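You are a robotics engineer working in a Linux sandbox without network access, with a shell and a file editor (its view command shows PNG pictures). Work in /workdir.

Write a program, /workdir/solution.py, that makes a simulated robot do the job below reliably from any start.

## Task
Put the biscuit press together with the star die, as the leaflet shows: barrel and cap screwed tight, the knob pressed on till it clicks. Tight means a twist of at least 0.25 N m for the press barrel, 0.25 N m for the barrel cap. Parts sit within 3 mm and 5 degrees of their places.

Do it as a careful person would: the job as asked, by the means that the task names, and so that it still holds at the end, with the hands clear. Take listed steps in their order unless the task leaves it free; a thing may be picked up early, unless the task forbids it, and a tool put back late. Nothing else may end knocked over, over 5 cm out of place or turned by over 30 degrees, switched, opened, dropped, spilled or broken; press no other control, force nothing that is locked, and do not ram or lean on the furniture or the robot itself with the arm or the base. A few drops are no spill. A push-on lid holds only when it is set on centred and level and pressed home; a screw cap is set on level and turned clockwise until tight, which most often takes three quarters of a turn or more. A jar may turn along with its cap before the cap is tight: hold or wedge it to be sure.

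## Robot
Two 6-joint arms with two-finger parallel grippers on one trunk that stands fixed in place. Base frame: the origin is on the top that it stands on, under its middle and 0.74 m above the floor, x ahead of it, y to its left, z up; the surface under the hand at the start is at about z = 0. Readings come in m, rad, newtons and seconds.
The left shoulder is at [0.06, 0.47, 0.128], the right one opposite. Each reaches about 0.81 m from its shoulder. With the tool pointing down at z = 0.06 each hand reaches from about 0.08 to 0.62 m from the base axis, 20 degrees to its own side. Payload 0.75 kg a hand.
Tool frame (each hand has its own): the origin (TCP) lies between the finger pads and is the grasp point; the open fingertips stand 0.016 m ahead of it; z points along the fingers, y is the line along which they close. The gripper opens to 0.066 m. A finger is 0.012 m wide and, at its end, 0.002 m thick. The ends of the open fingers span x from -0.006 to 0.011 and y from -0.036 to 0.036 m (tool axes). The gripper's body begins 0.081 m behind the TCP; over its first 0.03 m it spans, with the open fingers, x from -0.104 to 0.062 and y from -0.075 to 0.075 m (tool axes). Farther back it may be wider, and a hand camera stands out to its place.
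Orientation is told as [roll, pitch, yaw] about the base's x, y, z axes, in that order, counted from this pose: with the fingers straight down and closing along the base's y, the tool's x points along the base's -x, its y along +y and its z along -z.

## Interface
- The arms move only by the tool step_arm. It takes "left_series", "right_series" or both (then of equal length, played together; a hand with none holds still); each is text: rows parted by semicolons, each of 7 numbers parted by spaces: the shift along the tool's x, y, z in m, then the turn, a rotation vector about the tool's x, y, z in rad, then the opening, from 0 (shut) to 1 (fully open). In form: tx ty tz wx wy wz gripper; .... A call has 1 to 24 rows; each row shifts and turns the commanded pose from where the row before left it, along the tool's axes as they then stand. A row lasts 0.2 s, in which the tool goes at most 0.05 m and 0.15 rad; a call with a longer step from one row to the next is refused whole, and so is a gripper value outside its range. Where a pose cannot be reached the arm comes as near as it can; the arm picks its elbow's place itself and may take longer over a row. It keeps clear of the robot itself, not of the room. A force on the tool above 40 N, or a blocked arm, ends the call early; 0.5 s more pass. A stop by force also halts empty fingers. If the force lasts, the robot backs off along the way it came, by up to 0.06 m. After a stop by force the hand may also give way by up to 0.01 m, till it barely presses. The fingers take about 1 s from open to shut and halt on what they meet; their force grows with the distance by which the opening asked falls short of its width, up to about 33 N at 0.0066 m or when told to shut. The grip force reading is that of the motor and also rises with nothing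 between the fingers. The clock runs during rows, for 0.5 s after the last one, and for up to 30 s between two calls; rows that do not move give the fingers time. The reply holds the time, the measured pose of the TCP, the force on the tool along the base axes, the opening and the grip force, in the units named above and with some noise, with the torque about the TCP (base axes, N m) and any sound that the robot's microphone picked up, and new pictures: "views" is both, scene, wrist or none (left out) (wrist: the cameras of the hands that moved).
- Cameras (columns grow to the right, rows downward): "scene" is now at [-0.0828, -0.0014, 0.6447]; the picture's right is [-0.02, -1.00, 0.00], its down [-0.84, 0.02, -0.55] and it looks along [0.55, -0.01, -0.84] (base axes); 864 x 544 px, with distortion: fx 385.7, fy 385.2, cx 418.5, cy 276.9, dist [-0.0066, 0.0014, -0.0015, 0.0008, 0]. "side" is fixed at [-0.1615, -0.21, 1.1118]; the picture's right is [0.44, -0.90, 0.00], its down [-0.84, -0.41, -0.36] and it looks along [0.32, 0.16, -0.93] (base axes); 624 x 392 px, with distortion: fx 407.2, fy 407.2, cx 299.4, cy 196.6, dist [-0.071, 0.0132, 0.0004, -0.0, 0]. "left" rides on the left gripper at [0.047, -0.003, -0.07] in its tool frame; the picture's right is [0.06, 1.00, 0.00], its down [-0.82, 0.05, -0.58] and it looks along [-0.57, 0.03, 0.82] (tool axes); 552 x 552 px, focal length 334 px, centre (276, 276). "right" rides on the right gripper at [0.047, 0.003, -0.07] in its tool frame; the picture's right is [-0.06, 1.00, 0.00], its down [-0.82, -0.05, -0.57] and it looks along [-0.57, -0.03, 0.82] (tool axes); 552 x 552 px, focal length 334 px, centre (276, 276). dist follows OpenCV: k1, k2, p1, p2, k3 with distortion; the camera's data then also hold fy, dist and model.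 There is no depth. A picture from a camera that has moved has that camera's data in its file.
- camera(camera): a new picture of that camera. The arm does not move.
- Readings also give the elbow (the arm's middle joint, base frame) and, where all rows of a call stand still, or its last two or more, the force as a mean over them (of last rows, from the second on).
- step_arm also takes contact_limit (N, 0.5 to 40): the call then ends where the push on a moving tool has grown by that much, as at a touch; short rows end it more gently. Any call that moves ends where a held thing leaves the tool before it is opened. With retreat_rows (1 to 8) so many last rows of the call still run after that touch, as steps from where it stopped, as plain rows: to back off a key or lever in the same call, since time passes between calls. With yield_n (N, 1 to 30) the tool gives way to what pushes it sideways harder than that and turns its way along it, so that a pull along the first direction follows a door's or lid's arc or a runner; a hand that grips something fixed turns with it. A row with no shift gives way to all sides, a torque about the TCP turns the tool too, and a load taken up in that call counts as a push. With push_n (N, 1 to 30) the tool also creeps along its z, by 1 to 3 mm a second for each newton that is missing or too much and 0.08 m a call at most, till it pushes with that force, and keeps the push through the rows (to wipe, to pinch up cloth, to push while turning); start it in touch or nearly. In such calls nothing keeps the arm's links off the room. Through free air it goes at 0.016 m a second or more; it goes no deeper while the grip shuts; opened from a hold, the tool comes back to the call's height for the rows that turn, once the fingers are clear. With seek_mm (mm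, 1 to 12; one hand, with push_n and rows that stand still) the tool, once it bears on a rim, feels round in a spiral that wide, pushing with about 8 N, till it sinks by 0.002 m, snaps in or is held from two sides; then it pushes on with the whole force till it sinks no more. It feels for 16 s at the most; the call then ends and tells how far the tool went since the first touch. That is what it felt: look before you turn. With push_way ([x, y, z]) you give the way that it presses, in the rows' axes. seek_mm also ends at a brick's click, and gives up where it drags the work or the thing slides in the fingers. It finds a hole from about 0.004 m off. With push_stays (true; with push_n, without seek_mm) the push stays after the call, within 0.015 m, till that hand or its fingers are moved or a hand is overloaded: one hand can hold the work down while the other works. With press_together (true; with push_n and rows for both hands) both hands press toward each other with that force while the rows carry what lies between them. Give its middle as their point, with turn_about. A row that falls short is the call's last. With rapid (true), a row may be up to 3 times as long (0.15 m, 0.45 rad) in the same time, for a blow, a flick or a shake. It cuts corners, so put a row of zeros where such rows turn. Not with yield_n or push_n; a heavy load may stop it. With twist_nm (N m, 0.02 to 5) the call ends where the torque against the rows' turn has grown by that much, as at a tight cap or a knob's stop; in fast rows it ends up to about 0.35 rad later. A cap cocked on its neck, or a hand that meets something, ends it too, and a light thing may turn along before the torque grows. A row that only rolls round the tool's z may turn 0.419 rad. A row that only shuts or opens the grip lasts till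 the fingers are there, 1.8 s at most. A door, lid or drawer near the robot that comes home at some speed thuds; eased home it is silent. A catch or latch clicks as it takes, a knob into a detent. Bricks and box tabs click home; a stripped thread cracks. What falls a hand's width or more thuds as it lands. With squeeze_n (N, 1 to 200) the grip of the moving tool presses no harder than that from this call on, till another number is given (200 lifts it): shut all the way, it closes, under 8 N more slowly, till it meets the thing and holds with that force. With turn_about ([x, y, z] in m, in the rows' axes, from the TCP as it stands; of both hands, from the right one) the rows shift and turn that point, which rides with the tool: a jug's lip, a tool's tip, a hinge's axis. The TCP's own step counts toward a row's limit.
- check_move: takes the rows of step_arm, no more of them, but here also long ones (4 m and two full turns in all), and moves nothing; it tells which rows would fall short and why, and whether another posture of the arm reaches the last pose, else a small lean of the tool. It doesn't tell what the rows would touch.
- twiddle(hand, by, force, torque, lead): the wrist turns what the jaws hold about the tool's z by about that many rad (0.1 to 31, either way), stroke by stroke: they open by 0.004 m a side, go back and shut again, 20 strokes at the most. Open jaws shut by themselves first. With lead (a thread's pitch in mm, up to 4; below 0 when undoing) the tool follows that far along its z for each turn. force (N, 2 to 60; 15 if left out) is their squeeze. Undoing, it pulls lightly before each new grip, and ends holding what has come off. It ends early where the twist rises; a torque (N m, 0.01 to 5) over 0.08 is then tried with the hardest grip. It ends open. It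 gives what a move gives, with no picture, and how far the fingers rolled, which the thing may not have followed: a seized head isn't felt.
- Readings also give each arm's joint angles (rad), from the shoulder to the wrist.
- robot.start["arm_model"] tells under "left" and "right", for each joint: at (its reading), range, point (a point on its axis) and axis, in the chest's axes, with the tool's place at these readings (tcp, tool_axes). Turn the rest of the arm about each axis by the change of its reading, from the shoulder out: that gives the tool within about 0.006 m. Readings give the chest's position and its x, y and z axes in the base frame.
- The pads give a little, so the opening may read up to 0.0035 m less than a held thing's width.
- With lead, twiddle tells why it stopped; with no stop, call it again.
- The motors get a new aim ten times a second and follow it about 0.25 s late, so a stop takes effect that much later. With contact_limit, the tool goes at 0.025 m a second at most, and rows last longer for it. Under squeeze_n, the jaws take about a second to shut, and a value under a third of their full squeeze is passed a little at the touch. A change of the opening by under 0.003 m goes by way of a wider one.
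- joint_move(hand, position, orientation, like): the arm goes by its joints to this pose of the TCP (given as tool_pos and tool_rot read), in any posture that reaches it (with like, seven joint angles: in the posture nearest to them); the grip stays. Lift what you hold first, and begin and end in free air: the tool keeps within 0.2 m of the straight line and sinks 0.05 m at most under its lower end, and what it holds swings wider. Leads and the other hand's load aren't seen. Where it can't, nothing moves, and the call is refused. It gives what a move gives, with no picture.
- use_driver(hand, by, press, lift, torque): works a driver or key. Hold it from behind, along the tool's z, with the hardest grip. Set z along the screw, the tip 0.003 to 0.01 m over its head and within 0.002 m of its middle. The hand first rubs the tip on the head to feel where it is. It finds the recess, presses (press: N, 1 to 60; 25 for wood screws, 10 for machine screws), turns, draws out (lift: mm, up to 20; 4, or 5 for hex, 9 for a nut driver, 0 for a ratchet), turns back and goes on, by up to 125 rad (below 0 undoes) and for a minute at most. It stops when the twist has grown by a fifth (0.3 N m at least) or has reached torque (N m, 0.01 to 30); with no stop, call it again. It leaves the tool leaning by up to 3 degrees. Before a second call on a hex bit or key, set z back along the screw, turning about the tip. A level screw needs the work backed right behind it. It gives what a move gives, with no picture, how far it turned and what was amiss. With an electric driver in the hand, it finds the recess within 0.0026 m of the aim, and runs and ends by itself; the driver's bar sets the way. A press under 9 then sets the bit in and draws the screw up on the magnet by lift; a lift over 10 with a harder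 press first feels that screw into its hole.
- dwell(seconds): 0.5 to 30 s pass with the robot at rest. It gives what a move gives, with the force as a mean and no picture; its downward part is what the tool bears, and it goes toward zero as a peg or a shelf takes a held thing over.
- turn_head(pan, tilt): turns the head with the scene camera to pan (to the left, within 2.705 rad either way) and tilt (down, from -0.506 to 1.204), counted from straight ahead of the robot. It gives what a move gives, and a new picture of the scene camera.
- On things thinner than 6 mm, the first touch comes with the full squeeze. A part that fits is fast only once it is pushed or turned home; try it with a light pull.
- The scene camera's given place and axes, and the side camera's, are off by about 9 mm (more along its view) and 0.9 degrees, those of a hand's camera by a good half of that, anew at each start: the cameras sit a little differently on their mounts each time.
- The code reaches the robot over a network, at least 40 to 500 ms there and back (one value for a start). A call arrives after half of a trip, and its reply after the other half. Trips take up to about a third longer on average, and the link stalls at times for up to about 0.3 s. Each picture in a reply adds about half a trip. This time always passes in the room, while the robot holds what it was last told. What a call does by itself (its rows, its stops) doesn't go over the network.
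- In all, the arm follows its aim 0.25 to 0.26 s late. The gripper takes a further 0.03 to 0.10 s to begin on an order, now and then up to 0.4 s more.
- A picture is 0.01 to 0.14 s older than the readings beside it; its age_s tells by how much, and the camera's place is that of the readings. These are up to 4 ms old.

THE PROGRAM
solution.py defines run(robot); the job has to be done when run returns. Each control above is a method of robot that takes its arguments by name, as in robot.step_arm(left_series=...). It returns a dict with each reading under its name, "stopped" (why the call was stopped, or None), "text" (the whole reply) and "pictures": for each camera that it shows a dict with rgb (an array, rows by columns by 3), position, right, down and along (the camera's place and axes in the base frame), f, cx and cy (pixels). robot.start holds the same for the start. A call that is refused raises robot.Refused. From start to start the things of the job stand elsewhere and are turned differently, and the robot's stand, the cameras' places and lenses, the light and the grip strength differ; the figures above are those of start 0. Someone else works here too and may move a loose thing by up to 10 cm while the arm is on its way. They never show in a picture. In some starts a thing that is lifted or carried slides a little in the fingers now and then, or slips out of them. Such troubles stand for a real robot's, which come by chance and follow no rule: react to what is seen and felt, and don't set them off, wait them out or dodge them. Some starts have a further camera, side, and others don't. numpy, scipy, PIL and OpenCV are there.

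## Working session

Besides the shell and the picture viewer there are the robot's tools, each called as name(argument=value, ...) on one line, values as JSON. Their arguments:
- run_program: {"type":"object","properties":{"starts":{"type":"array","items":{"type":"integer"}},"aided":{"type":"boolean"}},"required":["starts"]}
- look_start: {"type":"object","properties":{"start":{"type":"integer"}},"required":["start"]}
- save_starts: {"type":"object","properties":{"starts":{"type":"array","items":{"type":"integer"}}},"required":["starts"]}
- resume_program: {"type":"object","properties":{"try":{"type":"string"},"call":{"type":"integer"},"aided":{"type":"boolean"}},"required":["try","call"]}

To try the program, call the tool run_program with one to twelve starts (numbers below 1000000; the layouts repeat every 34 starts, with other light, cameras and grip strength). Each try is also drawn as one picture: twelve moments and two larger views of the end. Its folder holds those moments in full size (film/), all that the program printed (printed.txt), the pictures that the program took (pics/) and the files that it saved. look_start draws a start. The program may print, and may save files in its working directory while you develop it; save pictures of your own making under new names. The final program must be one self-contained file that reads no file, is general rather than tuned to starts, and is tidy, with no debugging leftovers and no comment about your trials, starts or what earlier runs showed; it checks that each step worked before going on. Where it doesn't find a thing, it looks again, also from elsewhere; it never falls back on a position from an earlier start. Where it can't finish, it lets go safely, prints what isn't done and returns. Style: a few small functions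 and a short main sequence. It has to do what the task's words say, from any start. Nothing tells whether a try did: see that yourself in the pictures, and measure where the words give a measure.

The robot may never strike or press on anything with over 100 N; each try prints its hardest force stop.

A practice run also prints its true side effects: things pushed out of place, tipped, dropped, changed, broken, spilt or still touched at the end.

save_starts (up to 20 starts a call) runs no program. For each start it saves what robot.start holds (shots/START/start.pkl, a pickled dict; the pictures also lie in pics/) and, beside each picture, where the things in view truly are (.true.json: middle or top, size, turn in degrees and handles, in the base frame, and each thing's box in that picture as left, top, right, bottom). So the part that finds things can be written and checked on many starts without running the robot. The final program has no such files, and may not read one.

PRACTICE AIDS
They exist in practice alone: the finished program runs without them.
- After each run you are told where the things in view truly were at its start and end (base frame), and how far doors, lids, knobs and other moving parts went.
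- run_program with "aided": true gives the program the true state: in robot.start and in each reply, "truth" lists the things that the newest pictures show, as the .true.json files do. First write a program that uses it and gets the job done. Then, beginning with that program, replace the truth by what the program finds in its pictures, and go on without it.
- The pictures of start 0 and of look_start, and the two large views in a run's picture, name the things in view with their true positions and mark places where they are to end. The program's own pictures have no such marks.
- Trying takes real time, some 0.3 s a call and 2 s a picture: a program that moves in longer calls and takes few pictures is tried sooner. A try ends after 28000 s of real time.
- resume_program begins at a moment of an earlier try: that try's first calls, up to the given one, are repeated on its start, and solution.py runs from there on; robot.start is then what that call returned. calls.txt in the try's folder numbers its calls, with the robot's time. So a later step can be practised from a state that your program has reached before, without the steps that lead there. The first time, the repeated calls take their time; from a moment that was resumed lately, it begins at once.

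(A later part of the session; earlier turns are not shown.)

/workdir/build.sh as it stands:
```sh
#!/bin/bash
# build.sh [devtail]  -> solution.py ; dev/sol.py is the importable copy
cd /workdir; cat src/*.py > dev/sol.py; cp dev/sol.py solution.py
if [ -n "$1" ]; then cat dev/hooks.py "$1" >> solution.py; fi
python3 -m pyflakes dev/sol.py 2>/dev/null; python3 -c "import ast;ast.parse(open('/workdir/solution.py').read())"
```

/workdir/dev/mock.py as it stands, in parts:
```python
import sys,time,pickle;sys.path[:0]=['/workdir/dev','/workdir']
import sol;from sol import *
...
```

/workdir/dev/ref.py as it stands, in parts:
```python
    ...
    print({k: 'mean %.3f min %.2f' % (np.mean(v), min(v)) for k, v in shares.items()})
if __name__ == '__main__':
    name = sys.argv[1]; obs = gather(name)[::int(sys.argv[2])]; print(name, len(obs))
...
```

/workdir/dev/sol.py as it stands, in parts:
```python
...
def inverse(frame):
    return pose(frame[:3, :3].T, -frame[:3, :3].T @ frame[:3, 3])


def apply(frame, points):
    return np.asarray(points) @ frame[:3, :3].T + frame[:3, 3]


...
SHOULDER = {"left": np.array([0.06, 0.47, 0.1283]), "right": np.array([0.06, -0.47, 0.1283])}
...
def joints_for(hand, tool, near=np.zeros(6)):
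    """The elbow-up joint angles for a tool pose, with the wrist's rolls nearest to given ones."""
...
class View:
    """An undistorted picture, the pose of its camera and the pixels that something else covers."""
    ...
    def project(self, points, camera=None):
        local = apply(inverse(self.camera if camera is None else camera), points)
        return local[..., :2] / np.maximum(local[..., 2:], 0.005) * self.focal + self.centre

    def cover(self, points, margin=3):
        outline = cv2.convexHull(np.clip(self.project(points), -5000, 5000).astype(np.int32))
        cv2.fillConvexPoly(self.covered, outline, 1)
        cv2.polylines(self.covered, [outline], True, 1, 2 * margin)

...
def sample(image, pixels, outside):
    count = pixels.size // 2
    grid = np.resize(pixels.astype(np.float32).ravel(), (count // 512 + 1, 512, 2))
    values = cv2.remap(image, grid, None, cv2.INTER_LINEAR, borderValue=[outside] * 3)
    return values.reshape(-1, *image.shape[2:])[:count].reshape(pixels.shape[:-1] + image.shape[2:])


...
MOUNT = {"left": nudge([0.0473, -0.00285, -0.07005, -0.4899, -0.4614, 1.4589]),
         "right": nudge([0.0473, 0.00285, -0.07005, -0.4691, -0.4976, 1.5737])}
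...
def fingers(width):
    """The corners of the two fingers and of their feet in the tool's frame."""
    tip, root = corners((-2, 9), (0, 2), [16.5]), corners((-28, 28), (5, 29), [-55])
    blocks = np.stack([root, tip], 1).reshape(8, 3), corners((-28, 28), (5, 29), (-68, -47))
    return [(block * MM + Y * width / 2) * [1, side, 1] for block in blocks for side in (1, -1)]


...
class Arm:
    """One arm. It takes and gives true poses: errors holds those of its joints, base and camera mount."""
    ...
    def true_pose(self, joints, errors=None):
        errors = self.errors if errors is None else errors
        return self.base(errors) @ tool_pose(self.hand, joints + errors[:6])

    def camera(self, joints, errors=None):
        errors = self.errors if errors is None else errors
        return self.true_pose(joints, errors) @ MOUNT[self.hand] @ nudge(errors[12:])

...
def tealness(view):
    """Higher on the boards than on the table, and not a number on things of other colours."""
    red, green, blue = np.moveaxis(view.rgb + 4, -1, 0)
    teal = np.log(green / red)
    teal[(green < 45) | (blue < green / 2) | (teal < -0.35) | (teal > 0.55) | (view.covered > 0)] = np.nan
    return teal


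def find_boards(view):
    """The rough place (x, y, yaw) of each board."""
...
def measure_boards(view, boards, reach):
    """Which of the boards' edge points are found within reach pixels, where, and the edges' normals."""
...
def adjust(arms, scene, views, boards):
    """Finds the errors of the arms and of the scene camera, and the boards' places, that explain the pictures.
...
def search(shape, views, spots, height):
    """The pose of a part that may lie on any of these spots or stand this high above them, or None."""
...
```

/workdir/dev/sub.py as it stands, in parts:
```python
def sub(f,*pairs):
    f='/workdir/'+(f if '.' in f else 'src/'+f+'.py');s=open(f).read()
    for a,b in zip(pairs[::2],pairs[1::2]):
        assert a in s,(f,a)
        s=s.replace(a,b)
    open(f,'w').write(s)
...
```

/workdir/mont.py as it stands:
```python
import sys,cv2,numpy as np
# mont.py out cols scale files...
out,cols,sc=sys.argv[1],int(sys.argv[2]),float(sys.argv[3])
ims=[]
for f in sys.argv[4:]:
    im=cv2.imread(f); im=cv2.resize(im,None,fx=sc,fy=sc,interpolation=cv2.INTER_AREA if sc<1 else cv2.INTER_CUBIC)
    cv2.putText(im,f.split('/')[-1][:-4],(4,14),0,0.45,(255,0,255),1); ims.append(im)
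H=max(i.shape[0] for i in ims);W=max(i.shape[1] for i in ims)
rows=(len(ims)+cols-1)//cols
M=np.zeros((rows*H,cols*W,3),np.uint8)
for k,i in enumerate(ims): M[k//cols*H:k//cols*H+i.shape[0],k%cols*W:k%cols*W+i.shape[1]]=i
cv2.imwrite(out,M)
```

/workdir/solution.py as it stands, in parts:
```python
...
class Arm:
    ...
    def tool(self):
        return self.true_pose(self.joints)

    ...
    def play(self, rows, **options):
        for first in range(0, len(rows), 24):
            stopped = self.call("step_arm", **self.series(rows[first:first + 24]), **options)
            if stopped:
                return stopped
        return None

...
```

```bash
cd /workdir && grep -h -i -E "snap|click|thud|crack" runs/050_start*/log.txt | cut -c1-160 | head -40; ls runs/051_start202/pics | grep png | sort -n | tr '\n' ' ' | cut -c600-1400;  ls runs/051_start200/pics | grep png | sort -n | tail -34 | tr '\n' ' '
```

```text
1056 1665   ** step_arm ['heard: snap']
1127 1333   ** step_arm ['heard: snap']
1062 1283   ** step_arm ['heard: snap']
1060 1382   ** step_arm ['heard: snap']
1160 1642   ** step_arm ['heard: snap']
1020 1309   ** step_arm ['heard: snap']
1066 1561   ** step_arm ['heard: snap']
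1013 1289   ** step_arm ['heard: snap']
1098 1411   ** step_arm ['heard: snap']
g 239_right.png 255_right.png 258_right.png 263_scene.png 269_left.png 272_left.png 278_scene.png 284_right.png 287_right.png 308_right.png 315_right.png 319_right.png 326_right.png 349_right.png 352_right.png 356_scene.png 362_left.png 365_left.png 390_left.png 398_left.png 404_right.png 454_left.png 461_left.png 478_left.png 481_left.png 485_scene.png 492_right.png 496_right.png 518_right.png 522_right.png 525_right.png 531_right.png 569_right.png 572_right.png 576_scene.png 582_right.png 585_right.png 605_right.png 612_right.png 616_right.png 622_right.png 651_right.png 654_right.png 659_scene.png 664_left.png 667_left.png 688_left.png 692_left.png 696_left.png 702_left.png 731_left.png 735_left.png 740_scene.png 747_right.png 768_left.png 772_left.png 805_left.png 809_left.png 844_left.
976_right.png 981_scene.png 988_right.png 991_right.png 995_scene.png 997_left.png 1002_left.png 1005_left.png 1009_left.png 1014_left.png 1021_left.png 1025_right.png 1029_right.png 1034_right.png 1038_right.png 1042_right.png 1047_right.png 1058_right.png 1061_right.png 1082_right.png 1089_right.png 1092_right.png 1099_right.png 1128_right.png 1132_right.png 1136_scene.png 1142_left.png 1145_left.png 1165_left.png 1169_left.png 1172_left.png 1178_left.png 1198_left.png 1201_left.png 
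```

```bash
cd /workdir && P=runs/051_start202/pics; python3 mont.py v/m202.png 4 0.6 $P/221_right.png $P/232_right.png $P/239_right.png $P/255_right.png $P/258_right.png $P/269_left.png $P/272_left.png $P/284_right.png; P=runs/051_start200/pics; python3 mont.py v/m200.png 2 0.8 $P/981_scene.png $P/995_scene.png $P/988_right.png $P/991_right.png
```

```text
(no output)
```

View /workdir/v/m202.png

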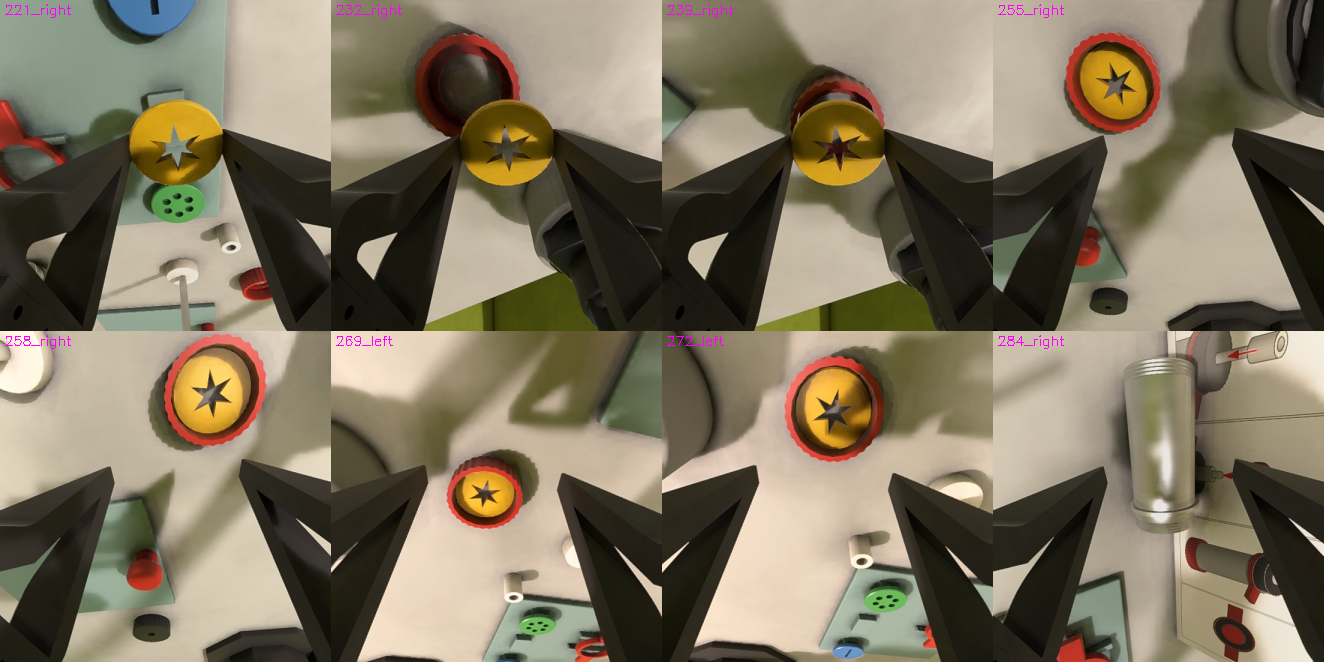

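View /workdir/v/m200.png

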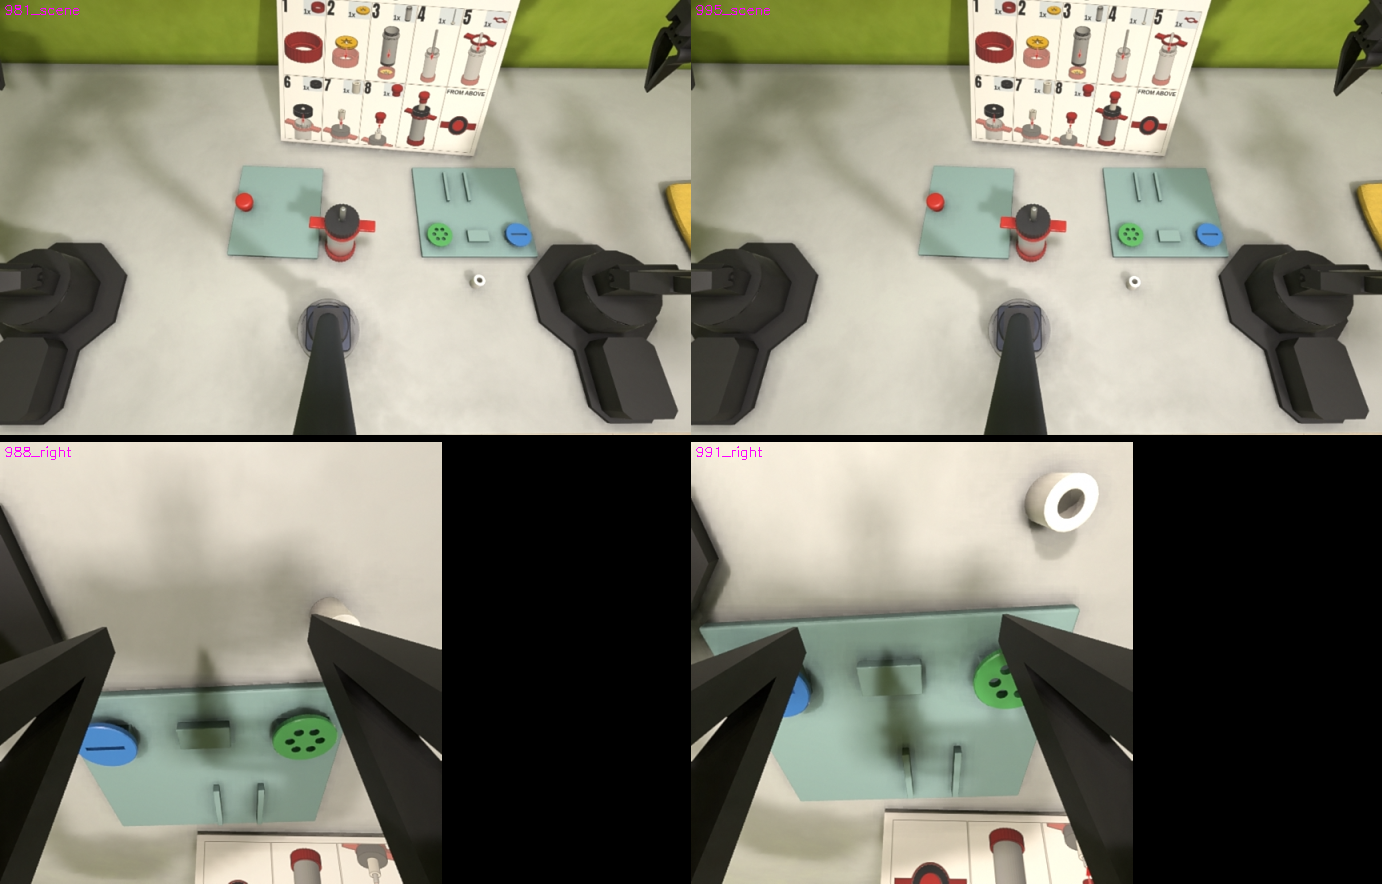

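```bash
cd /workdir && cat dev/sub.py && python3 - <<'E'
import sys; sys.path.insert(0,'dev')
from sub import sub
sub('j_moves', '''def stroke(arm):
    """Turns what the hand holds clockwise till the wrist ends or the twist rises; returns whether it is tight."""''',
'''def stroke(arm, name):
    """Turns the part in the hand clockwise till the wrist ends or the twist rises; returns whether it is tight."""''',
'''            if most > 0.17:
''', '''            if most > 0.17:
                print(f"The {name} is turned to a twist of {most:.2f} N m.")
''')
sub('k_steps', 'if stroke(worker):', 'if stroke(worker, "barrel"):', 'tight = stroke(worker)', 'tight = stroke(worker, "cap")',
'''def push_home(bench, arm, name, goal):''', '''def click_on(arm):
    """Presses the knob down ever harder till it is heard to snap on."""
    for force in (8, 16, 24):
        if "snap" not in arm.heard:
            arm.play([np.zeros(6)] * 10, push_n=force, push_way=(-arm.tool[2, :3]).tolist())
    print("The knob clicked." if "snap" in arm.heard else "The knob was not heard to click.")


def push_home(bench, arm, name, goal):''',
'''    for force in (8, 16, 24) if name == "knob" else ():
        if not arm.heard:
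            arm.play([np.zeros(6)] * 10, push_n=force, push_way=(-arm.tool[2, :3]).tolist())
''', '''    if name == "knob":
        click_on(arm)
''')
E
./build.sh && diff solution.py dev/final_051.py; awk 'length>120' solution.py | wc -l; grep -n "stroke" dev/hooks.py dev/mock.py | head
```

```text
def sub(f,*pairs):
    f='/workdir/'+(f if '.' in f else 'src/'+f+'.py');s=open(f).read()
    for a,b in zip(pairs[::2],pairs[1::2]):
        assert a in s,(f,a)
        s=s.replace(a,b)
    open(f,'w').write(s)
def cut(f,a,b,new):
    f='/workdir/'+(f if '.' in f else 'src/'+f+'.py');s=open(f).read();i=s.index(a);j=s.index(b,i) if b else len(s)
    open(f,'w').write(s[:i]+new+s[j:])
1480,1481c1480,1481
< def stroke(arm, name):
<     """Turns the part in the hand clockwise till the wrist ends or the twist rises; returns whether it is tight."""
---
> def stroke(arm):
>     """Turns what the hand holds clockwise till the wrist ends or the twist rises; returns whether it is tight."""
1491d1490
<                 print(f"The {name} is turned to a twist of {most:.2f} N m.")
1553,1560d1551
< def click_on(arm):
<     """Presses the knob down ever harder till it is heard to snap on."""
<     for force in (8, 16, 24):
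<         if "snap" not in arm.heard:
<             arm.play([np.zeros(6)] * 10, push_n=force, push_way=(-arm.tool[2, :3]).tolist())
<     print("The knob clicked." if "snap" in arm.heard else "The knob was not heard to click.")
< 
< 
1566,1567c1557,1559
<     if name == "knob":
<         click_on(arm)
---
>     for force in (8, 16, 24) if name == "knob" else ():
>         if not arm.heard:
>             arm.play([np.zeros(6)] * 10, push_n=force, push_way=(-arm.tool[2, :3]).tolist())
1631c1623
<             if stroke(worker, "barrel"):
---
>             if stroke(worker):
1655c1647
<             tight = stroke(worker, "cap")
---
>             tight = stroke(worker)
0
dev/mock.py:30:def stroke(arm):
dev/mock.py:34:sol.stroke=stroke
```

run_program(starts=[209,210,211,212,213,214,215,216,217])

```text
start 209: the program ran to its end; ended at 1036 s after 841 calls; force stops 0; side effects: none; picture: runs/052_start209/film.png
truly, at the start (base frame, m): die ring middle [0.21, -0.002, 0.009], turned 6.0 degrees; star die middle [0.178, -0.185, 0.019], turned 90.0 degrees; plunger middle [0.185, 0.26, 0.086], turned 145.0 degrees; finger grip middle [0.288, -0.16, 0.019], turned -90.0 degrees; stop sleeve middle [0.276, -0.054, 0.012], turned 66.0 degrees; press barrel middle [0.247, 0.108, 0.055], turned 82.0 degrees; barrel cap middle [0.1, 0.047, 0.008], turned 157.0 degrees; plunger knob middle [0.305, 0.004, 0.015], turned 55.0 degrees; press leaflet middle [0.462, 0.022, 0.133], turned -90.0 degrees; flower die middle [0.178, -0.11, 0.019], turned 90.0 degrees; die board middle [0.238, -0.185, 0.008], turned -90.0 degrees; barrel board middle [0.24, 0.225, 0.004], turned -95.0 degrees; ribbon die middle [0.178, -0.26, 0.019], turned 90.0 degrees
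truly, at the end (base frame, m): die ring middle [0.21, -0.002, 0.009], turned 6.0 degrees; star die middle [0.178, -0.185, 0.019], turned 90.0 degrees; plunger middle [0.185, 0.26, 0.086], turned 145.0 degrees; finger grip middle [0.288, -0.16, 0.019], turned -90.0 degrees; stop sleeve middle [0.276, -0.054, 0.012], turned 66.0 degrees; press barrel middle [0.247, 0.108, 0.055], turned 82.0 degrees; barrel cap middle [0.1, 0.047, 0.008], turned 157.0 degrees; plunger knob middle [0.305, 0.004, 0.015], turned 55.0 degrees; ribbon die middle [0.178, -0.26, 0.019], turned 90.0 degrees; yellow t-shirt middle [0.2, -0.693, 0.011]; barrel board middle [0.24, 0.225, 0.004], turned -95.0 degrees; die board middle [0.238, -0.185, 0.008], turned -90.0 degrees
Mishap: the pictures of the boards do not agree.
Mishap: the pictures of the boards do not agree.
Mishap: the pictures of the boards do not agree.
Mishap: the pictures of the boards do not agree.
Mishap: the pictures of the boards do not agree.
Mishap: the pictures of the boards do not agree.
Mishap: the pictures of the boards do not agree.
Mishap: the pictures of the boards do not agree.
Stopped: the pictures of the boards do not agree. Not done: find the things, stand the ring, lay the star die in, set the barrel in, screw the barrel tight, put the plunger in, put the finger grip on, set the cap on, screw the cap tight, put the sleeve on, press the knob on.

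start 210: the program ran to its end; ended at 1341 s after 1083 calls; force stops 0; side effects: none; picture: runs/052_start210/film.png
truly, at the start (base frame, m): die ring middle [0.414, 0.033, 0.009], turned -109.0 degrees; star die middle [0.278, -0.235, 0.019], turned 90.0 degrees; plunger middle [0.423, -0.057, 0.078], turned 180.0 degrees; finger grip middle [0.388, -0.21, 0.019], turned -90.0 degrees; stop sleeve middle [0.344, -0.071, 0.012], turned 104.0 degrees; press barrel middle [0.223, 0.084, 0.055], turned 74.0 degrees; barrel cap middle [0.219, 0.313, 0.008], turned 80.0 degrees; plunger knob middle [0.224, -0.081, 0.015], turned -42.0 degrees; barrel board middle [0.345, 0.199, 0.004], turned -101.0 degrees; flower die middle [0.278, -0.16, 0.019], turned 90.0 degrees; press leaflet middle [0.579, -0.059, 0.133], turned -92.0 degrees; die board middle [0.338, -0.235, 0.008], turned -90.0 degrees; ribbon die middle [0.278, -0.31, 0.019], turned 90.0 degrees
truly, at the end (base frame, m): die ring middle [0.149, 0.015, 0.009], turned 34.0 degrees; star die middle [0.15, 0.015, 0.006], turned -69.0 degrees; plunger middle [0.148, 0.015, 0.086], turned -140.0 degrees; finger grip middle [0.148, 0.015, 0.107], turned -95.0 degrees; stop sleeve middle [0.148, 0.015, 0.138], turned 3.0 degrees; press barrel middle [0.149, 0.015, 0.064], turned -148.0 degrees; barrel cap middle [0.149, 0.015, 0.118], turned -62.0 degrees; plunger knob middle [0.148, 0.015, 0.167], turned -57.0 degrees; ribbon die middle [0.278, -0.31, 0.019], turned 90.0 degrees; die board middle [0.338, -0.235, 0.008], turned -90.0 degrees; yellow t-shirt middle [0.3, -0.743, 0.011]; barrel board middle [0.345, 0.199, 0.004], turned -101.0 degrees; flower die middle [0.278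, -0.16, 0.019], turned 90.0 degrees; red t-shirt middle [0.09, -0.743, 0.011]
The barrel is turned to a twist of 0.37 N m.
The cap is turned to a twist of 0.41 N m.
Mishap: the knob is not where it was expected.
The knob clicked.
The press is put together.

start 211: the program ran to its end; ended at 1531 s after 996 calls; force stops 0; side effects: none; picture: runs/052_start211/film.png
truly, at the start (base frame, m): die ring middle [0.184, 0.005, 0.009], turned 2.0 degrees; star die middle [0.078, -0.185, 0.019], turned 90.0 degrees; plunger middle [0.26, 0.365, 0.078], turned -141.0 degrees; finger grip middle [0.188, -0.16, 0.019], turned -90.0 degrees; stop sleeve middle [0.022, -0.167, 0.012], turned 24.0 degrees; press barrel middle [-0.039, 0.268, 0.055], turned 112.0 degrees; barrel cap middle [0.194, 0.268, 0.016], turned -70.0 degrees; plunger knob middle [0.009, 0.117, 0.015], turned -159.0 degrees; yellow t-shirt middle [0.1, -0.693, 0.011]; ribbon die middle [0.078, -0.26, 0.019], turned 90.0 degrees; die board middle [0.138, -0.185, 0.008], turned -90.0 degrees
truly, at the end (base frame, m): die ring middle [0.175, -0.001, 0.009], turned -49.0 degrees; star die middle [0.175, 0.0, 0.006], turned -56.0 degrees; plunger middle [0.174, -0.001, 0.086], turned -137.0 degrees; finger grip middle [0.175, -0.001, 0.107], turned -101.0 degrees; stop sleeve middle [0.174, -0.001, 0.138], turned -1.0 degrees; press barrel middle [0.175, -0.001, 0.064], turned 120.0 degrees; barrel cap middle [0.175, -0.001, 0.118], turned -39.0 degrees; plunger knob middle [0.174, -0.001, 0.167], turned -83.0 degrees; ribbon die middle [0.078, -0.26, 0.019], turned 90.0 degrees; yellow t-shirt middle [0.1, -0.693, 0.011]; barrel board middle [0.138, 0.22, 0.004],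 turned -90.0 degrees; die board middle [0.138, -0.185, 0.008], turned -90.0 degrees
The barrel is turned to a twist of 0.35 N m.
The cap is turned to a twist of 0.33 N m.
The knob clicked.
The press is put together.

start 212: the program ran to its end; ended at 1430 s after 1025 calls; force stops 0; side effects: none; picture: runs/052_start212/film.png
truly, at the start (base frame, m): die ring middle [0.325, -0.126, 0.009], turned -103.0 degrees; star die middle [0.228, -0.335, 0.019], turned 90.0 degrees; plunger middle [0.36, -0.051, 0.078], turned -87.0 degrees; finger grip middle [0.338, -0.31, 0.019], turned -90.0 degrees; stop sleeve middle [0.318, -0.189, 0.012], turned -102.0 degrees; press barrel middle [0.464, 0.179, 0.055], turned 58.0 degrees; barrel cap middle [0.168, 0.213, 0.008], turned 49.0 degrees; plunger knob middle [0.153, -0.125, 0.015], turned 156.0 degrees; barrel board middle [0.288, 0.07, 0.004], turned -90.0 degrees; press leaflet middle [0.512, -0.145, 0.133], turned -92.0 degrees; flower die middle [0.228, -0.26, 0.019], turned 90.0 degrees; die board middle [0.288, -0.335, 0.008], turned -90.0 degrees; ribbon die middle [0.228, -0.41, 0.019], turned 90.0 degrees
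truly, at the end (base frame, m): die ring middle [0.141, -0.003, 0.009], turned 81.0 degrees; star die middle [0.141, -0.004, 0.006], turned 108.0 degrees; plunger middle [0.141, -0.003, 0.086], turned -29.0 degrees; finger grip middle [0.14, -0.004, 0.107], turned -93.0 degrees; stop sleeve middle [0.141, -0.003, 0.138], turned -117.0 degrees; press barrel middle [0.141, -0.003, 0.064], turned -95.0 degrees; barrel cap middle [0.141, -0.003, 0.118], turned 59.0 degrees; plunger knob middle [0.141, -0.003, 0.167], turned 111.0 degrees; ribbon die middle [0.228, -0.41, 0.019], turned 90.0 degrees; die board middle [0.288, -0.335, 0.008], turned -90.0 degrees; flower die middle [0.228, -0.26, 0.019], turned 90.0 degrees; press leaflet middle [0.512, -0.145, 0.133], turned -92.0 degrees
The barrel is turned to a twist of 0.38 N m.
The cap is turned to a twist of 0.42 N m.
The knob clicked.
The press is put together.

start 213: the program ran to its end; ended at 1333 s after 1004 calls; force stops 0; side effects: none; picture: runs/052_start213/film.png
truly, at the start (base frame, m): die ring middle [0.354, -0.02, 0.009], turned 74.0 degrees; star die middle [0.278, -0.185, 0.019], turned 90.0 degrees; plunger middle [0.094, 0.251, 0.078], turned 42.0 degrees; finger grip middle [0.388, -0.16, 0.019], turned -90.0 degrees; stop sleeve middle [0.486, -0.348, 0.012], turned 165.0 degrees; press barrel middle [0.385, 0.081, 0.055], turned -171.0 degrees; barrel cap middle [0.335, 0.191, 0.016], turned -16.0 degrees; plunger knob middle [0.231, 0.364, 0.015], turned -154.0 degrees; barrel board middle [0.338, 0.22, 0.004], turned -90.0 degrees; flower die middle [0.278, -0.11, 0.019], turned 90.0 degrees; die board middle [0.338, -0.185, 0.008], turned -90.0 degrees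; ribbon die middle [0.278, -0.26, 0.019], turned 90.0 degrees; press leaflet middle [0.567, 0.073, 0.133], turned -88.0 degrees
truly, at the end (base frame, m): die ring middle [0.155, 0.01, 0.009], turned 42.0 degrees; star die middle [0.155, 0.01, 0.006], turned 118.0 degrees; plunger middle [0.155, 0.009, 0.086], turned 89.0 degrees; finger grip middle [0.155, 0.009, 0.107], turned -87.0 degrees; stop sleeve middle [0.155, 0.009, 0.138], turned -76.0 degrees; press barrel middle [0.155, 0.01, 0.064], turned -102.0 degrees; barrel cap middle [0.155, 0.01, 0.118], turned 179.0 degrees; plunger knob middle [0.155, 0.009, 0.167], turned -94.0 degrees; ribbon die middle [0.278, -0.26, 0.019], turned 90.0 degrees; yellow t-shirt middle [0.3, -0.693, 0.011]; barrel board middle [0.338, 0.22, 0.004], turned -90.0 degrees; die board middle [0.338, -0.185, 0.008], turned -90.0 degrees; red t-shirt middle [0.09, -0.693, 0.011]
The barrel is turned to a twist of 0.37 N m.
The cap is turned to a twist of 0.41 N m.
The knob clicked.
The press is put together.

start 214: the program ran to its end; ended at 1810 s after 1070 calls; force stops 0; side effects: none; picture: runs/052_start214/film.png
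truly, at the start (base frame, m): die ring middle [0.193, -0.058, 0.009], turned -22.0 degrees; star die middle [0.278, -0.235, 0.019], turned 90.0 degrees; plunger middle [0.507, 0.288, 0.078], turned 46.0 degrees; finger grip middle [0.388, -0.21, 0.019], turned -90.0 degrees; stop sleeve middle [0.407, 0.006, 0.012], turned -134.0 degrees; press barrel middle [0.179, 0.08, 0.055], turned 118.0 degrees; barrel cap middle [0.289, 0.31, 0.008], turned -145.0 degrees; plunger knob middle [0.304, 0.086, 0.023], turned 160.0 degrees; flower die middle [0.278, -0.16, 0.019], turned 90.0 degrees; barrel board middle [0.331, 0.142, 0.004], turned -97.0 degrees; die board middle [0.338, -0.235, 0.008], turned -90.0 degrees; press leaflet middle [0.593, 0.022, 0.133], turned -90.0 degrees; ribbon die middle [0.278, -0.31, 0.019], turned 90.0 degrees
truly, at the end (base frame, m): die ring middle [0.153, 0.0, 0.009], turned 128.0 degrees; star die middle [0.152, 0.0, 0.006], turned 20.0 degrees; plunger middle [0.153, 0.0, 0.086], turned -51.0 degrees; finger grip middle [0.154, 0.0, 0.107], turned -97.0 degrees; stop sleeve middle [0.153, 0.0, 0.138], turned -178.0 degrees; press barrel middle [0.153, 0.0, 0.064], turned -95.0 degrees; barrel cap middle [0.153, 0.0, 0.118], turned -168.0 degrees; plunger knob middle [0.153, 0.0, 0.167], turned -155.0 degrees; ribbon die middle [0.278, -0.31, 0.019], turned 90.0 degrees; die board middle [0.338, -0.235, 0.008], turned -90.0 degrees; yellow t-shirt middle [0.3, -0.743, 0.011]; flower die middle [0.278, -0.16, 0.019], turned 90.0 degrees; barrel board middle [0.331, 0.142, 0.004], turned -97.0 degrees; red t-shirt middle [0.09, -0.743, 0.011]
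Mishap: the ring is not where it was expected.
The barrel is turned to a twist of 0.40 N m.
The cap is turned to a twist of 0.39 N m.
The knob clicked.
The press is put together.

start 215: the program ran to its end; ended at 1350 s after 1079 calls; force stops 0; side effects: none; picture: runs/052_start215/film.png
truly, at the start (base frame, m): die ring middle [0.45, -0.269, 0.009], turned 163.0 degrees; star die middle [0.228, -0.235, 0.019], turned 90.0 degrees; plunger middle [0.359, 0.182, 0.086], turned 35.0 degrees; finger grip middle [0.338, -0.21, 0.019], turned -90.0 degrees; stop sleeve middle [0.039, -0.225, 0.012], turned -59.0 degrees; press barrel middle [0.216, -0.036, 0.055], turned 180.0 degrees; barrel cap middle [0.16, 0.18, 0.012], turned 45.0 degrees; plunger knob middle [0.152, -0.001, 0.015], turned -9.0 degrees; press leaflet middle [0.539, 0.065, 0.133], turned -100.0 degrees; barrel board middle [0.284, 0.16, 0.004], turned -92.0 degrees; die board middle [0.288, -0.235, 0.008], turned -90.0 degrees; ribbon die middle [0.228, -0.31, 0.019], turned 90.0 degrees; flower die middle [0.228, -0.16, 0.019], turned 90.0 degrees
truly, at the end (base frame, m): die ring middle [0.159, 0.001, 0.009], turned -142.0 degrees; star die middle [0.16, 0.0, 0.006], turned -66.0 degrees; plunger middle [0.159, 0.0, 0.086], turned 4.0 degrees; finger grip middle [0.159, 0.001, 0.107], turned -90.0 degrees; stop sleeve middle [0.159, 0.0, 0.138], turned -28.0 degrees; press barrel middle [0.159, 0.001, 0.064], turned 123.0 degrees; barrel cap middle [0.159, 0.001, 0.118], turned -63.0 degrees; plunger knob middle [0.159, 0.0, 0.167], turned -39.0 degrees; ribbon die middle [0.228, -0.31, 0.019], turned 90.0 degrees; die board middle [0.288, -0.235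, 0.008], turned -90.0 degrees; yellow t-shirt middle [0.25, -0.743, 0.011]; flower die middle [0.228, -0.16, 0.019], turned 90.0 degrees; barrel board middle [0.284, 0.16, 0.004], turned -92.0 degrees
The barrel is turned to a twist of 0.39 N m.
The cap is turned to a twist of 0.35 N m.
The knob clicked.
The press is put together.

start 216: the program ran to its end; ended at 1448 s after 1060 calls; force stops 0; side effects: none; picture: runs/052_start216/film.png
truly, at the start (base frame, m): die ring middle [0.373, -0.101, 0.009], turned 160.0 degrees; star die middle [0.278, -0.285, 0.019], turned 90.0 degrees; plunger middle [0.194, 0.021, 0.078], turned 92.0 degrees; finger grip middle [0.388, -0.26, 0.019], turned -90.0 degrees; stop sleeve middle [0.467, -0.392, 0.012], turned 93.0 degrees; press barrel middle [0.278, 0.124, 0.063], turned 9.0 degrees; barrel cap middle [0.227, 0.261, 0.008], turned 36.0 degrees; plunger knob middle [0.171, -0.181, 0.015], turned -70.0 degrees; barrel board middle [0.338, 0.12, 0.004], turned -90.0 degrees; flower die middle [0.278, -0.21, 0.019], turned 90.0 degrees; press leaflet middle [0.575, -0.048, 0.133], turned -84.0 degrees; die board middle [0.338, -0.285, 0.008], turned -90.0 degrees; ribbon die middle [0.278, -0.36, 0.019], turned 90.0 degrees
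truly, at the end (base frame, m): die ring middle [0.167, 0.002, 0.009], turned 8.0 degrees; star die middle [0.168, 0.001, 0.006], turned -44.0 degrees; plunger middle [0.167, 0.002, 0.086], turned -43.0 degrees; finger grip middle [0.167, 0.001, 0.107], turned -90.0 degrees; stop sleeve middle [0.167, 0.002, 0.138], turned -117.0 degrees; press barrel middle [0.167, 0.002, 0.064], turned -61.0 degrees; barrel cap middle [0.167, 0.002, 0.118], turned 65.0 degrees; plunger knob middle [0.167, 0.002, 0.167], turned -145.0 degrees; ribbon die middle [0.278, -0.36, 0.019], turned 90.0 degrees; die board middle [0.338, -0.285, 0.008], turned -90.0 degrees; flower die middle [0.278, -0.21, 0.019], turned 90.0 degrees; yellow t-shirt middle [0.3, -0.793, 0.011]
The barrel is turned to a twist of 0.34 N m.
The cap is turned to a twist of 0.35 N m.
The knob clicked.
The press is put together.

start 217: the program ran to its end; ended at 1940 s after 1161 calls; force stops 0; side effects: none; picture: runs/052_start217/film.png
truly, at the start (base frame, m): die ring middle [0.298, -0.071, 0.009], turned -85.0 degrees; star die middle [0.178, -0.285, 0.019], turned 90.0 degrees; plunger middle [0.103, -0.13, 0.078], turned -176.0 degrees; finger grip middle [0.288, -0.26, 0.019], turned -90.0 degrees; stop sleeve middle [0.224, -0.418, 0.009], turned 0.0 degrees; press barrel middle [0.047, 0.142, 0.055], turned 60.0 degrees; barrel cap middle [0.245, 0.281, 0.008], turned 89.0 degrees; plunger knob middle [0.13, 0.017, 0.015], turned 152.0 degrees; barrel board middle [0.238, 0.12, 0.004], turned -90.0 degrees; press leaflet middle [0.489, -0.076, 0.133], turned -81.0 degrees; die board middle [0.238, -0.285, 0.008], turned -90.0 degrees; flower die middle [0.178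, -0.21, 0.019], turned 90.0 degrees; ribbon die middle [0.178, -0.36, 0.019], turned 90.0 degrees
truly, at the end (base frame, m): die ring middle [0.228, -0.007, 0.009], turned 0.0 degrees; star die middle [0.228, -0.007, 0.006], turned -156.0 degrees; plunger middle [0.227, -0.006, 0.086], turned 143.0 degrees; finger grip middle [0.228, -0.007, 0.107], turned -91.0 degrees; stop sleeve middle [0.227, -0.006, 0.138], turned -116.0 degrees; press barrel middle [0.228, -0.007, 0.064], turned 35.0 degrees; barrel cap middle [0.228, -0.007, 0.118], turned 54.0 degrees; plunger knob middle [0.227, -0.006, 0.167], turned 91.0 degrees; ribbon die middle [0.178, -0.36, 0.019], turned 90.0 degrees; die board middle [0.238, -0.285, 0.008], turned -90.0 degrees; flower die middle [0.178, -0.21, 0.019], turned 90.0 degrees; yellow t-shirt middle [0.2, -0.793, 0.011]
The barrel is turned to a twist of 0.35 N m.
The cap is turned to a twist of 0.36 N m.
Mishap: there is no room to handle the knob.
The knob clicked.
The press is put together.
```

```bash
cd /workdir; P=runs/052_start209/pics; ls $P | grep png | sort -n | head -34 | tr '\n' ' '; python3 mont.py v/m209.png 6 0.4 $(ls $P/*.png | sort -t/ -k4 -n | head -34 | tail -30)
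```

```text
000_left.png 000_right.png 000_scene.png 000_side.png 006_scene.png 008_left.png 014_left.png 018_left.png 022_left.png 027_left.png 032_left.png 037_left.png 040_left.png 044_left.png 050_left.png 056_left.png 061_left.png 064_left.png 069_right.png 075_right.png 079_right.png 082_right.png 086_right.png 091_right.png 095_right.png 100_right.png 105_right.png 108_right.png 113_right.png 119_right.png 124_right.png 131_scene.png 133_left.png 139_left.png 
```

View /workdir/v/m209.png

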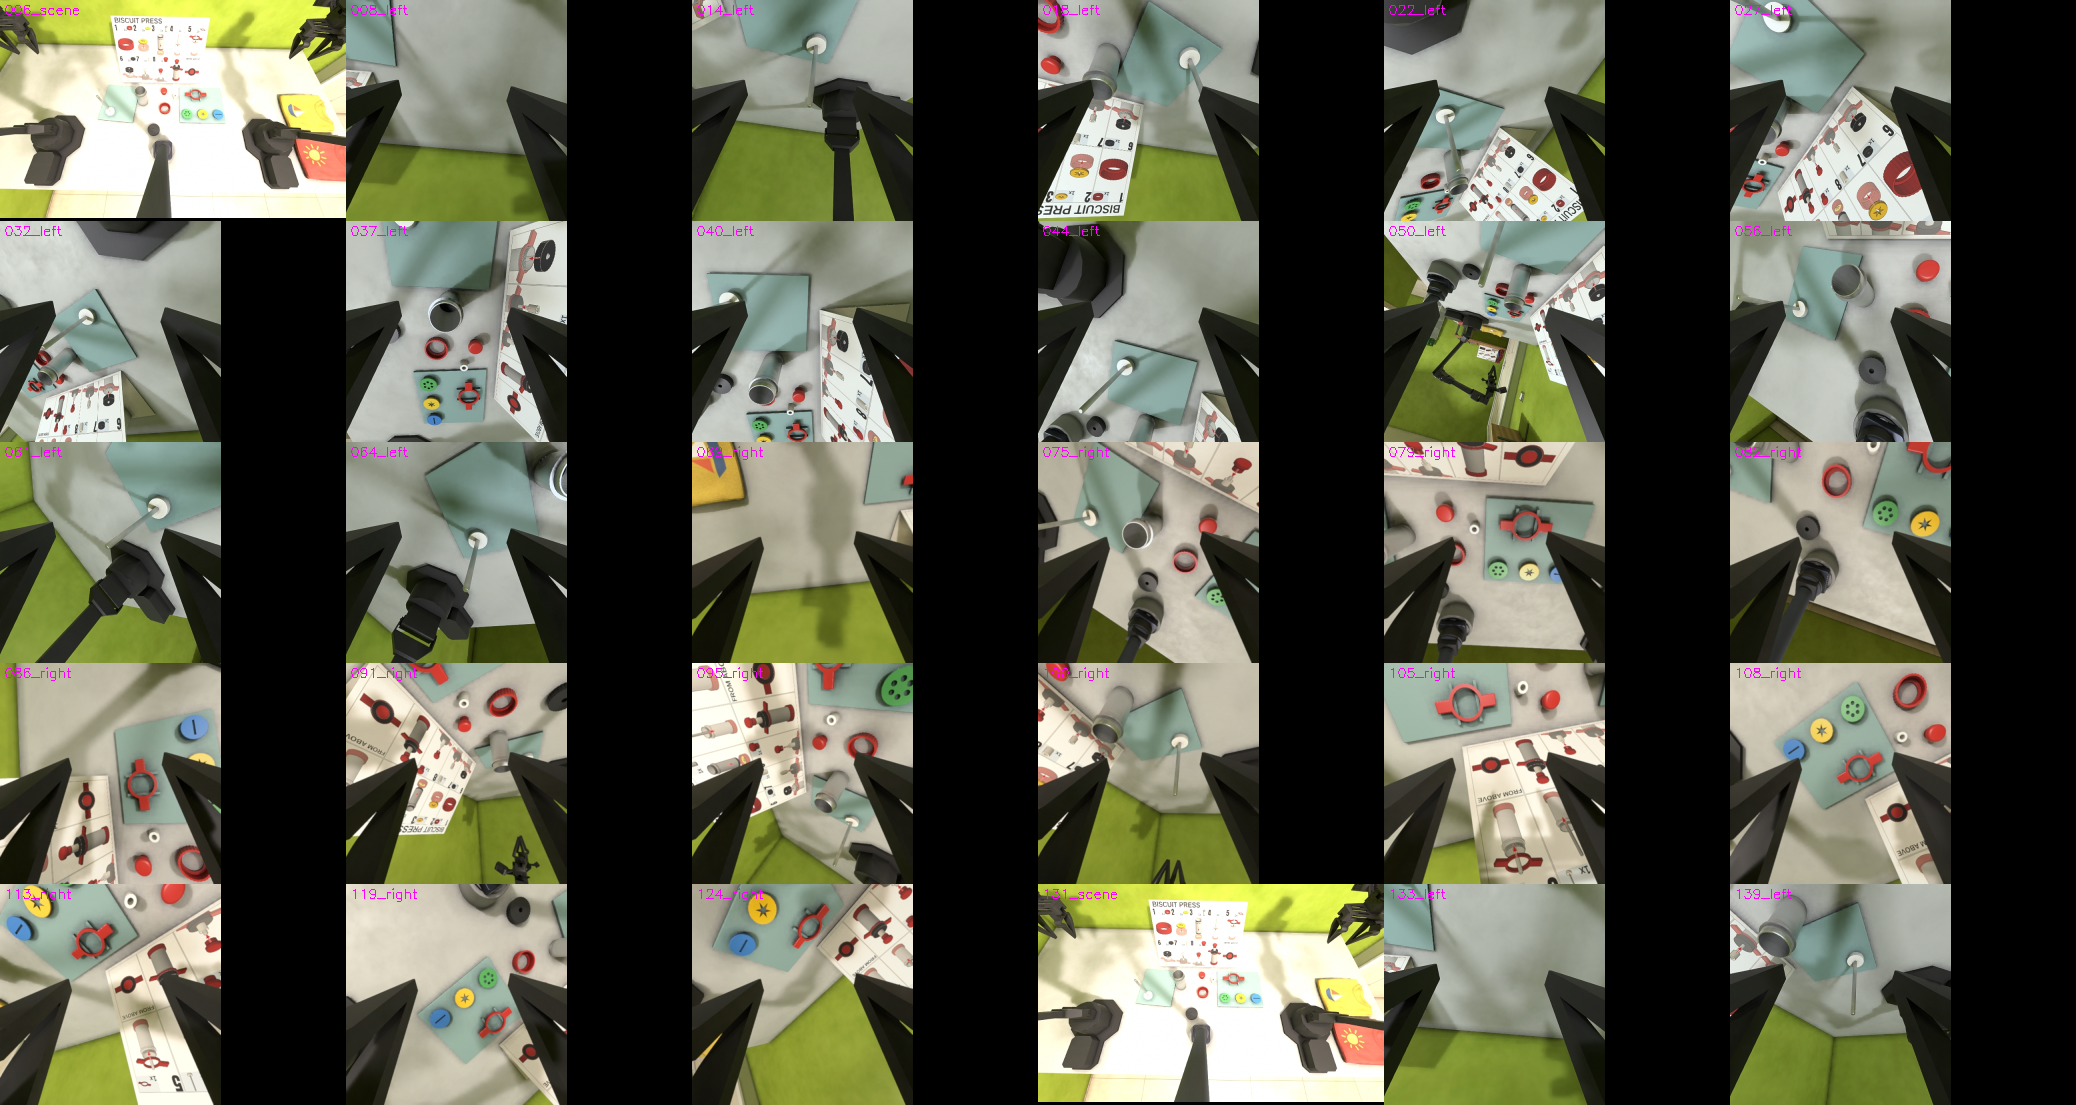

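View /workdir/runs/052_start209/pics/006_scene.png

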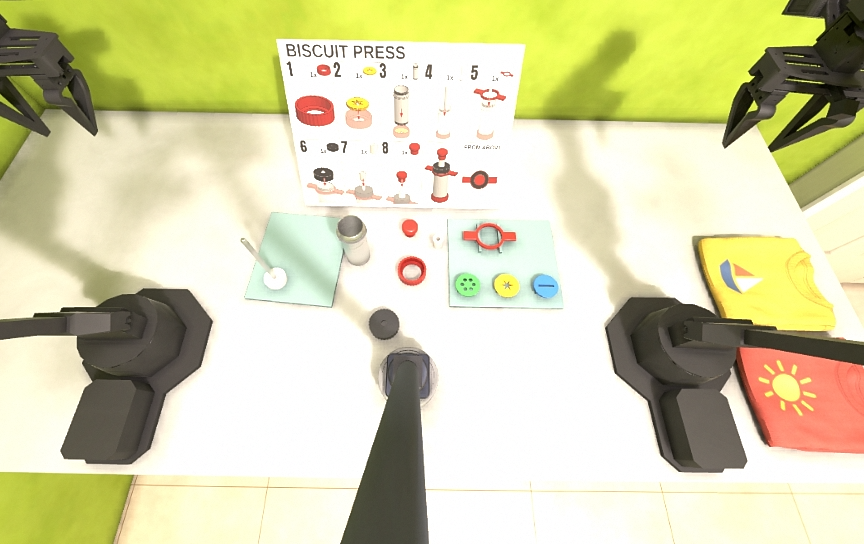

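```bash
cd /workdir && cat runs/052_start209/pics/006_scene.json | head -c 900; echo; cat runs/052_start209/pics/014_left.json | head -c 900; echo; python3 - <<'E'
import glob, numpy as np, cv2, re
rows=[]
seen=set()
for f in sorted(glob.glob('runs/*/pics/000_scene.png'))+sorted(glob.glob('shots/*/pics/000_scene.png')):
    k=int(re.search(r'(?:start|shots/)(\d+)',f).group(1))
    if k in seen: continue
    seen.add(k)
    out=[k]
    for cam in ('scene','left','right'):
        im=cv2.imread(f.replace('scene',cam))
        out+= [ (im.min(-1)>=250).mean(), np.median(im[...,1])] if im is not None else [0,0]
    rows.append(out)
rows=np.array(rows); print(len(rows))
np.set_printoptions(precision=2,suppress=True,linewidth=150)
print(rows[np.argsort(-rows[:,2])][:14]); print(rows[np.argsort(rows[:,2])][:6])
print(np.percentile(rows[:,[2,4,6]],[0,5,25,50,75,95,100],axis=0))
E
```

```text
{"position": [-0.0935, 0.0, 0.6347], "right": [0.0002, -1.0, 0.0], "down": [-0.9041, -0.0002, -0.4274], "along": [0.4274, 0.0001, -0.9041], "f": 355.4, "cx": 418.5, "cy": 276.9, "fy": 354.9, "dist": [-0.0066, 0.0014, -0.0015, 0.0008, 0], "model": "radial", "age_s": 0.039}
{"position": [0.1971, 0.0486, 0.269], "right": [-0.9851, -0.0706, -0.1568], "down": [-0.1719, 0.4273, 0.8877], "along": [0.0044, 0.9014, -0.433], "f": 333.5, "cx": 276.0, "cy": 276.0, "age_s": 0.038}
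113
[[209.     0.23 243.     0.13 157.     0.   155.  ]
 [ 37.     0.03 211.     0.   140.     0.   164.  ]
 [ 36.     0.01 195.     0.   156.     0.08 207.  ]
 [ 53.     0.02 194.     0.05 167.     0.   154.  ]
 [ 54.     0.02 187.     0.   146.     0.01 195.  ]
 [ 51.     0.   185.     0.   177.     0.   158.  ]
 [112.     0.02 185.     0.   172.     0.   165.  ]
 [ 14.     0.02 185.     0.   146.     0.   179.  ]
 [ 48.     0.01 184.     0.01 155.     0.06 196.  ]
 [  2.     0.   183.     0.   159.     0.   137.  ]
 [ 61.     0.   180.     0.   165.     0.03 177.  ]
 [206.     0.   179.     0.   139.     0.11 213.  ]
 [ 21.     0.   179.     0.01 174.     0.   173.  ]
 [ 39.     0.   178.     0.04 160.     0.02 183.  ]]
[[ 12.   0. 128.   0. 137.   0. 147.]
 [ 16.   0. 131.   0. 144.   0. 150.]
 [ 24.   0. 131.   0. 137.   0. 145.]
 [216.   0. 133.   0. 131.   0. 154.]
 [ 33.   0. 135.   0. 108.   0. 144.]
 [120.   0. 136.   0. 136.   0. 152.]]
[[128.  108.  104. ]
 [136.  132.2 129.4]
 [151.  142.  151. ]
 [160.  152.  163. ]
 [171.  163.  173. ]
 [185.  184.2 195.4]
 [243.  201.  213. ]]
```

```bash
cd /workdir && cat > dev/cal.py <<'E'
import sys, glob, json, os, re, numpy as np, cv2
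sys.path.insert(0,'/workdir/dev')
import sol
from sol import *
def pic(f):
    d=json.load(open(f[:-4]+'.json')); d['rgb']=cv2.imread(f)[...,::-1].copy(); return d
def load(run, which=0, edit=lambda cam,rgb: rgb):
    fs=sorted(glob.glob(f'/workdir/runs/{run}/pics/*.png'),key=lambda f:int(os.path.basename(f).split('_')[0]))
    fs=[f for f in fs if not os.path.basename(f).startswith('000')]
    sc=[i for i,f in enumerate(fs) if 'scene' in f]+[len(fs)]
    fs=fs[sc[which]:sc[which+1]]
    def P(f,cam):
        p=pic(f); p['rgb']=edit(cam,p['rgb']); return p
    arms=[Arm(None,h,{}) for h in SHOULDER]
    scene=View(P(fs[0],'scene')); views=[]
    for a in arms:
        vs=[]
        for f in [f for f in fs if a.hand in os.path.basename(f)][1:13]:
            v=View(P(f,a.hand)); v.joints=joints_for(a.hand,v.camera@inverse(MOUNT[a.hand])); v.camera=a.camera(v.joints)
            for finger in fingers(0.066): v.cover(apply(a.true_pose(v.joints),finger),6)
            vs.append(v)
        views.append(vs)
    return arms,scene,views
if __name__=='__main__':
    np.set_printoptions(precision=3,suppress=True,linewidth=160)
    arms,scene,views=load(sys.argv[1])
    b=find_boards(scene); print(b)
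    b,m=adjust(arms,scene,views,b); print(b,m)
    f,px,n=measure_boards(scene,b,3); print('scene found',f.sum(), [sum(measure_boards(v,b,3)[0].sum() for v in vs) for vs in views])
    t=tealness(scene)
    for p in ([.24,.27,.008],[.24,-.25,.008],[.1,.25,0],[.36,-.2,0]):
        u=scene.project(np.array(p)); print(p,sample(scene.rgb,u[None],0),sample(t,u[None],0))
E
export OMP_NUM_THREADS=1; python3 dev/cal.py 052_start209; python3 dev/cal.py 052_start210
```

```text
[[ 0.24  -0.168  0.   ]
 [ 0.248  0.24  -0.105]]
[[ 0.238 -0.182  0.006]
 [ 0.237  0.228 -0.078]] [np.float64(0.12468576431056096), np.float64(0.08737719058750903), inf]
scene found 23 [np.int64(722), np.int64(518)]
[0.24, 0.27, 0.008] [[204.631 233.659 206.64 ]] [0.13]
[0.24, -0.25, 0.008] [[238.593 254.489 243.675]] [0.063]
[0.1, 0.25, 0] [[254.385 254.617 254.636]] [0.001]
[0.36, -0.2, 0] [[254.851 254.84  254.562]] [-0.]
[[ 0.344 -0.24   0.   ]
 [ 0.352  0.2   -0.209]]
[[ 0.343 -0.231  0.016]
 [ 0.344  0.204 -0.168]] [np.float64(0.09349775313942822), np.float64(0.09321737289054707), np.float64(0.05068385600841361)]
scene found 76 [np.int64(693), np.int64(685)]
[0.24, 0.27, 0.008] [[167.932 158.519 140.667]] [-0.056]
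[0.24, -0.25, 0.008] [[127.197 128.9   115.065]] [0.016]
[0.1, 0.25, 0] [[214.705 202.134 179.06 ]] [-0.059]
[0.36, -0.2, 0] [[140.034 154.801 139.516]] [0.098]
```

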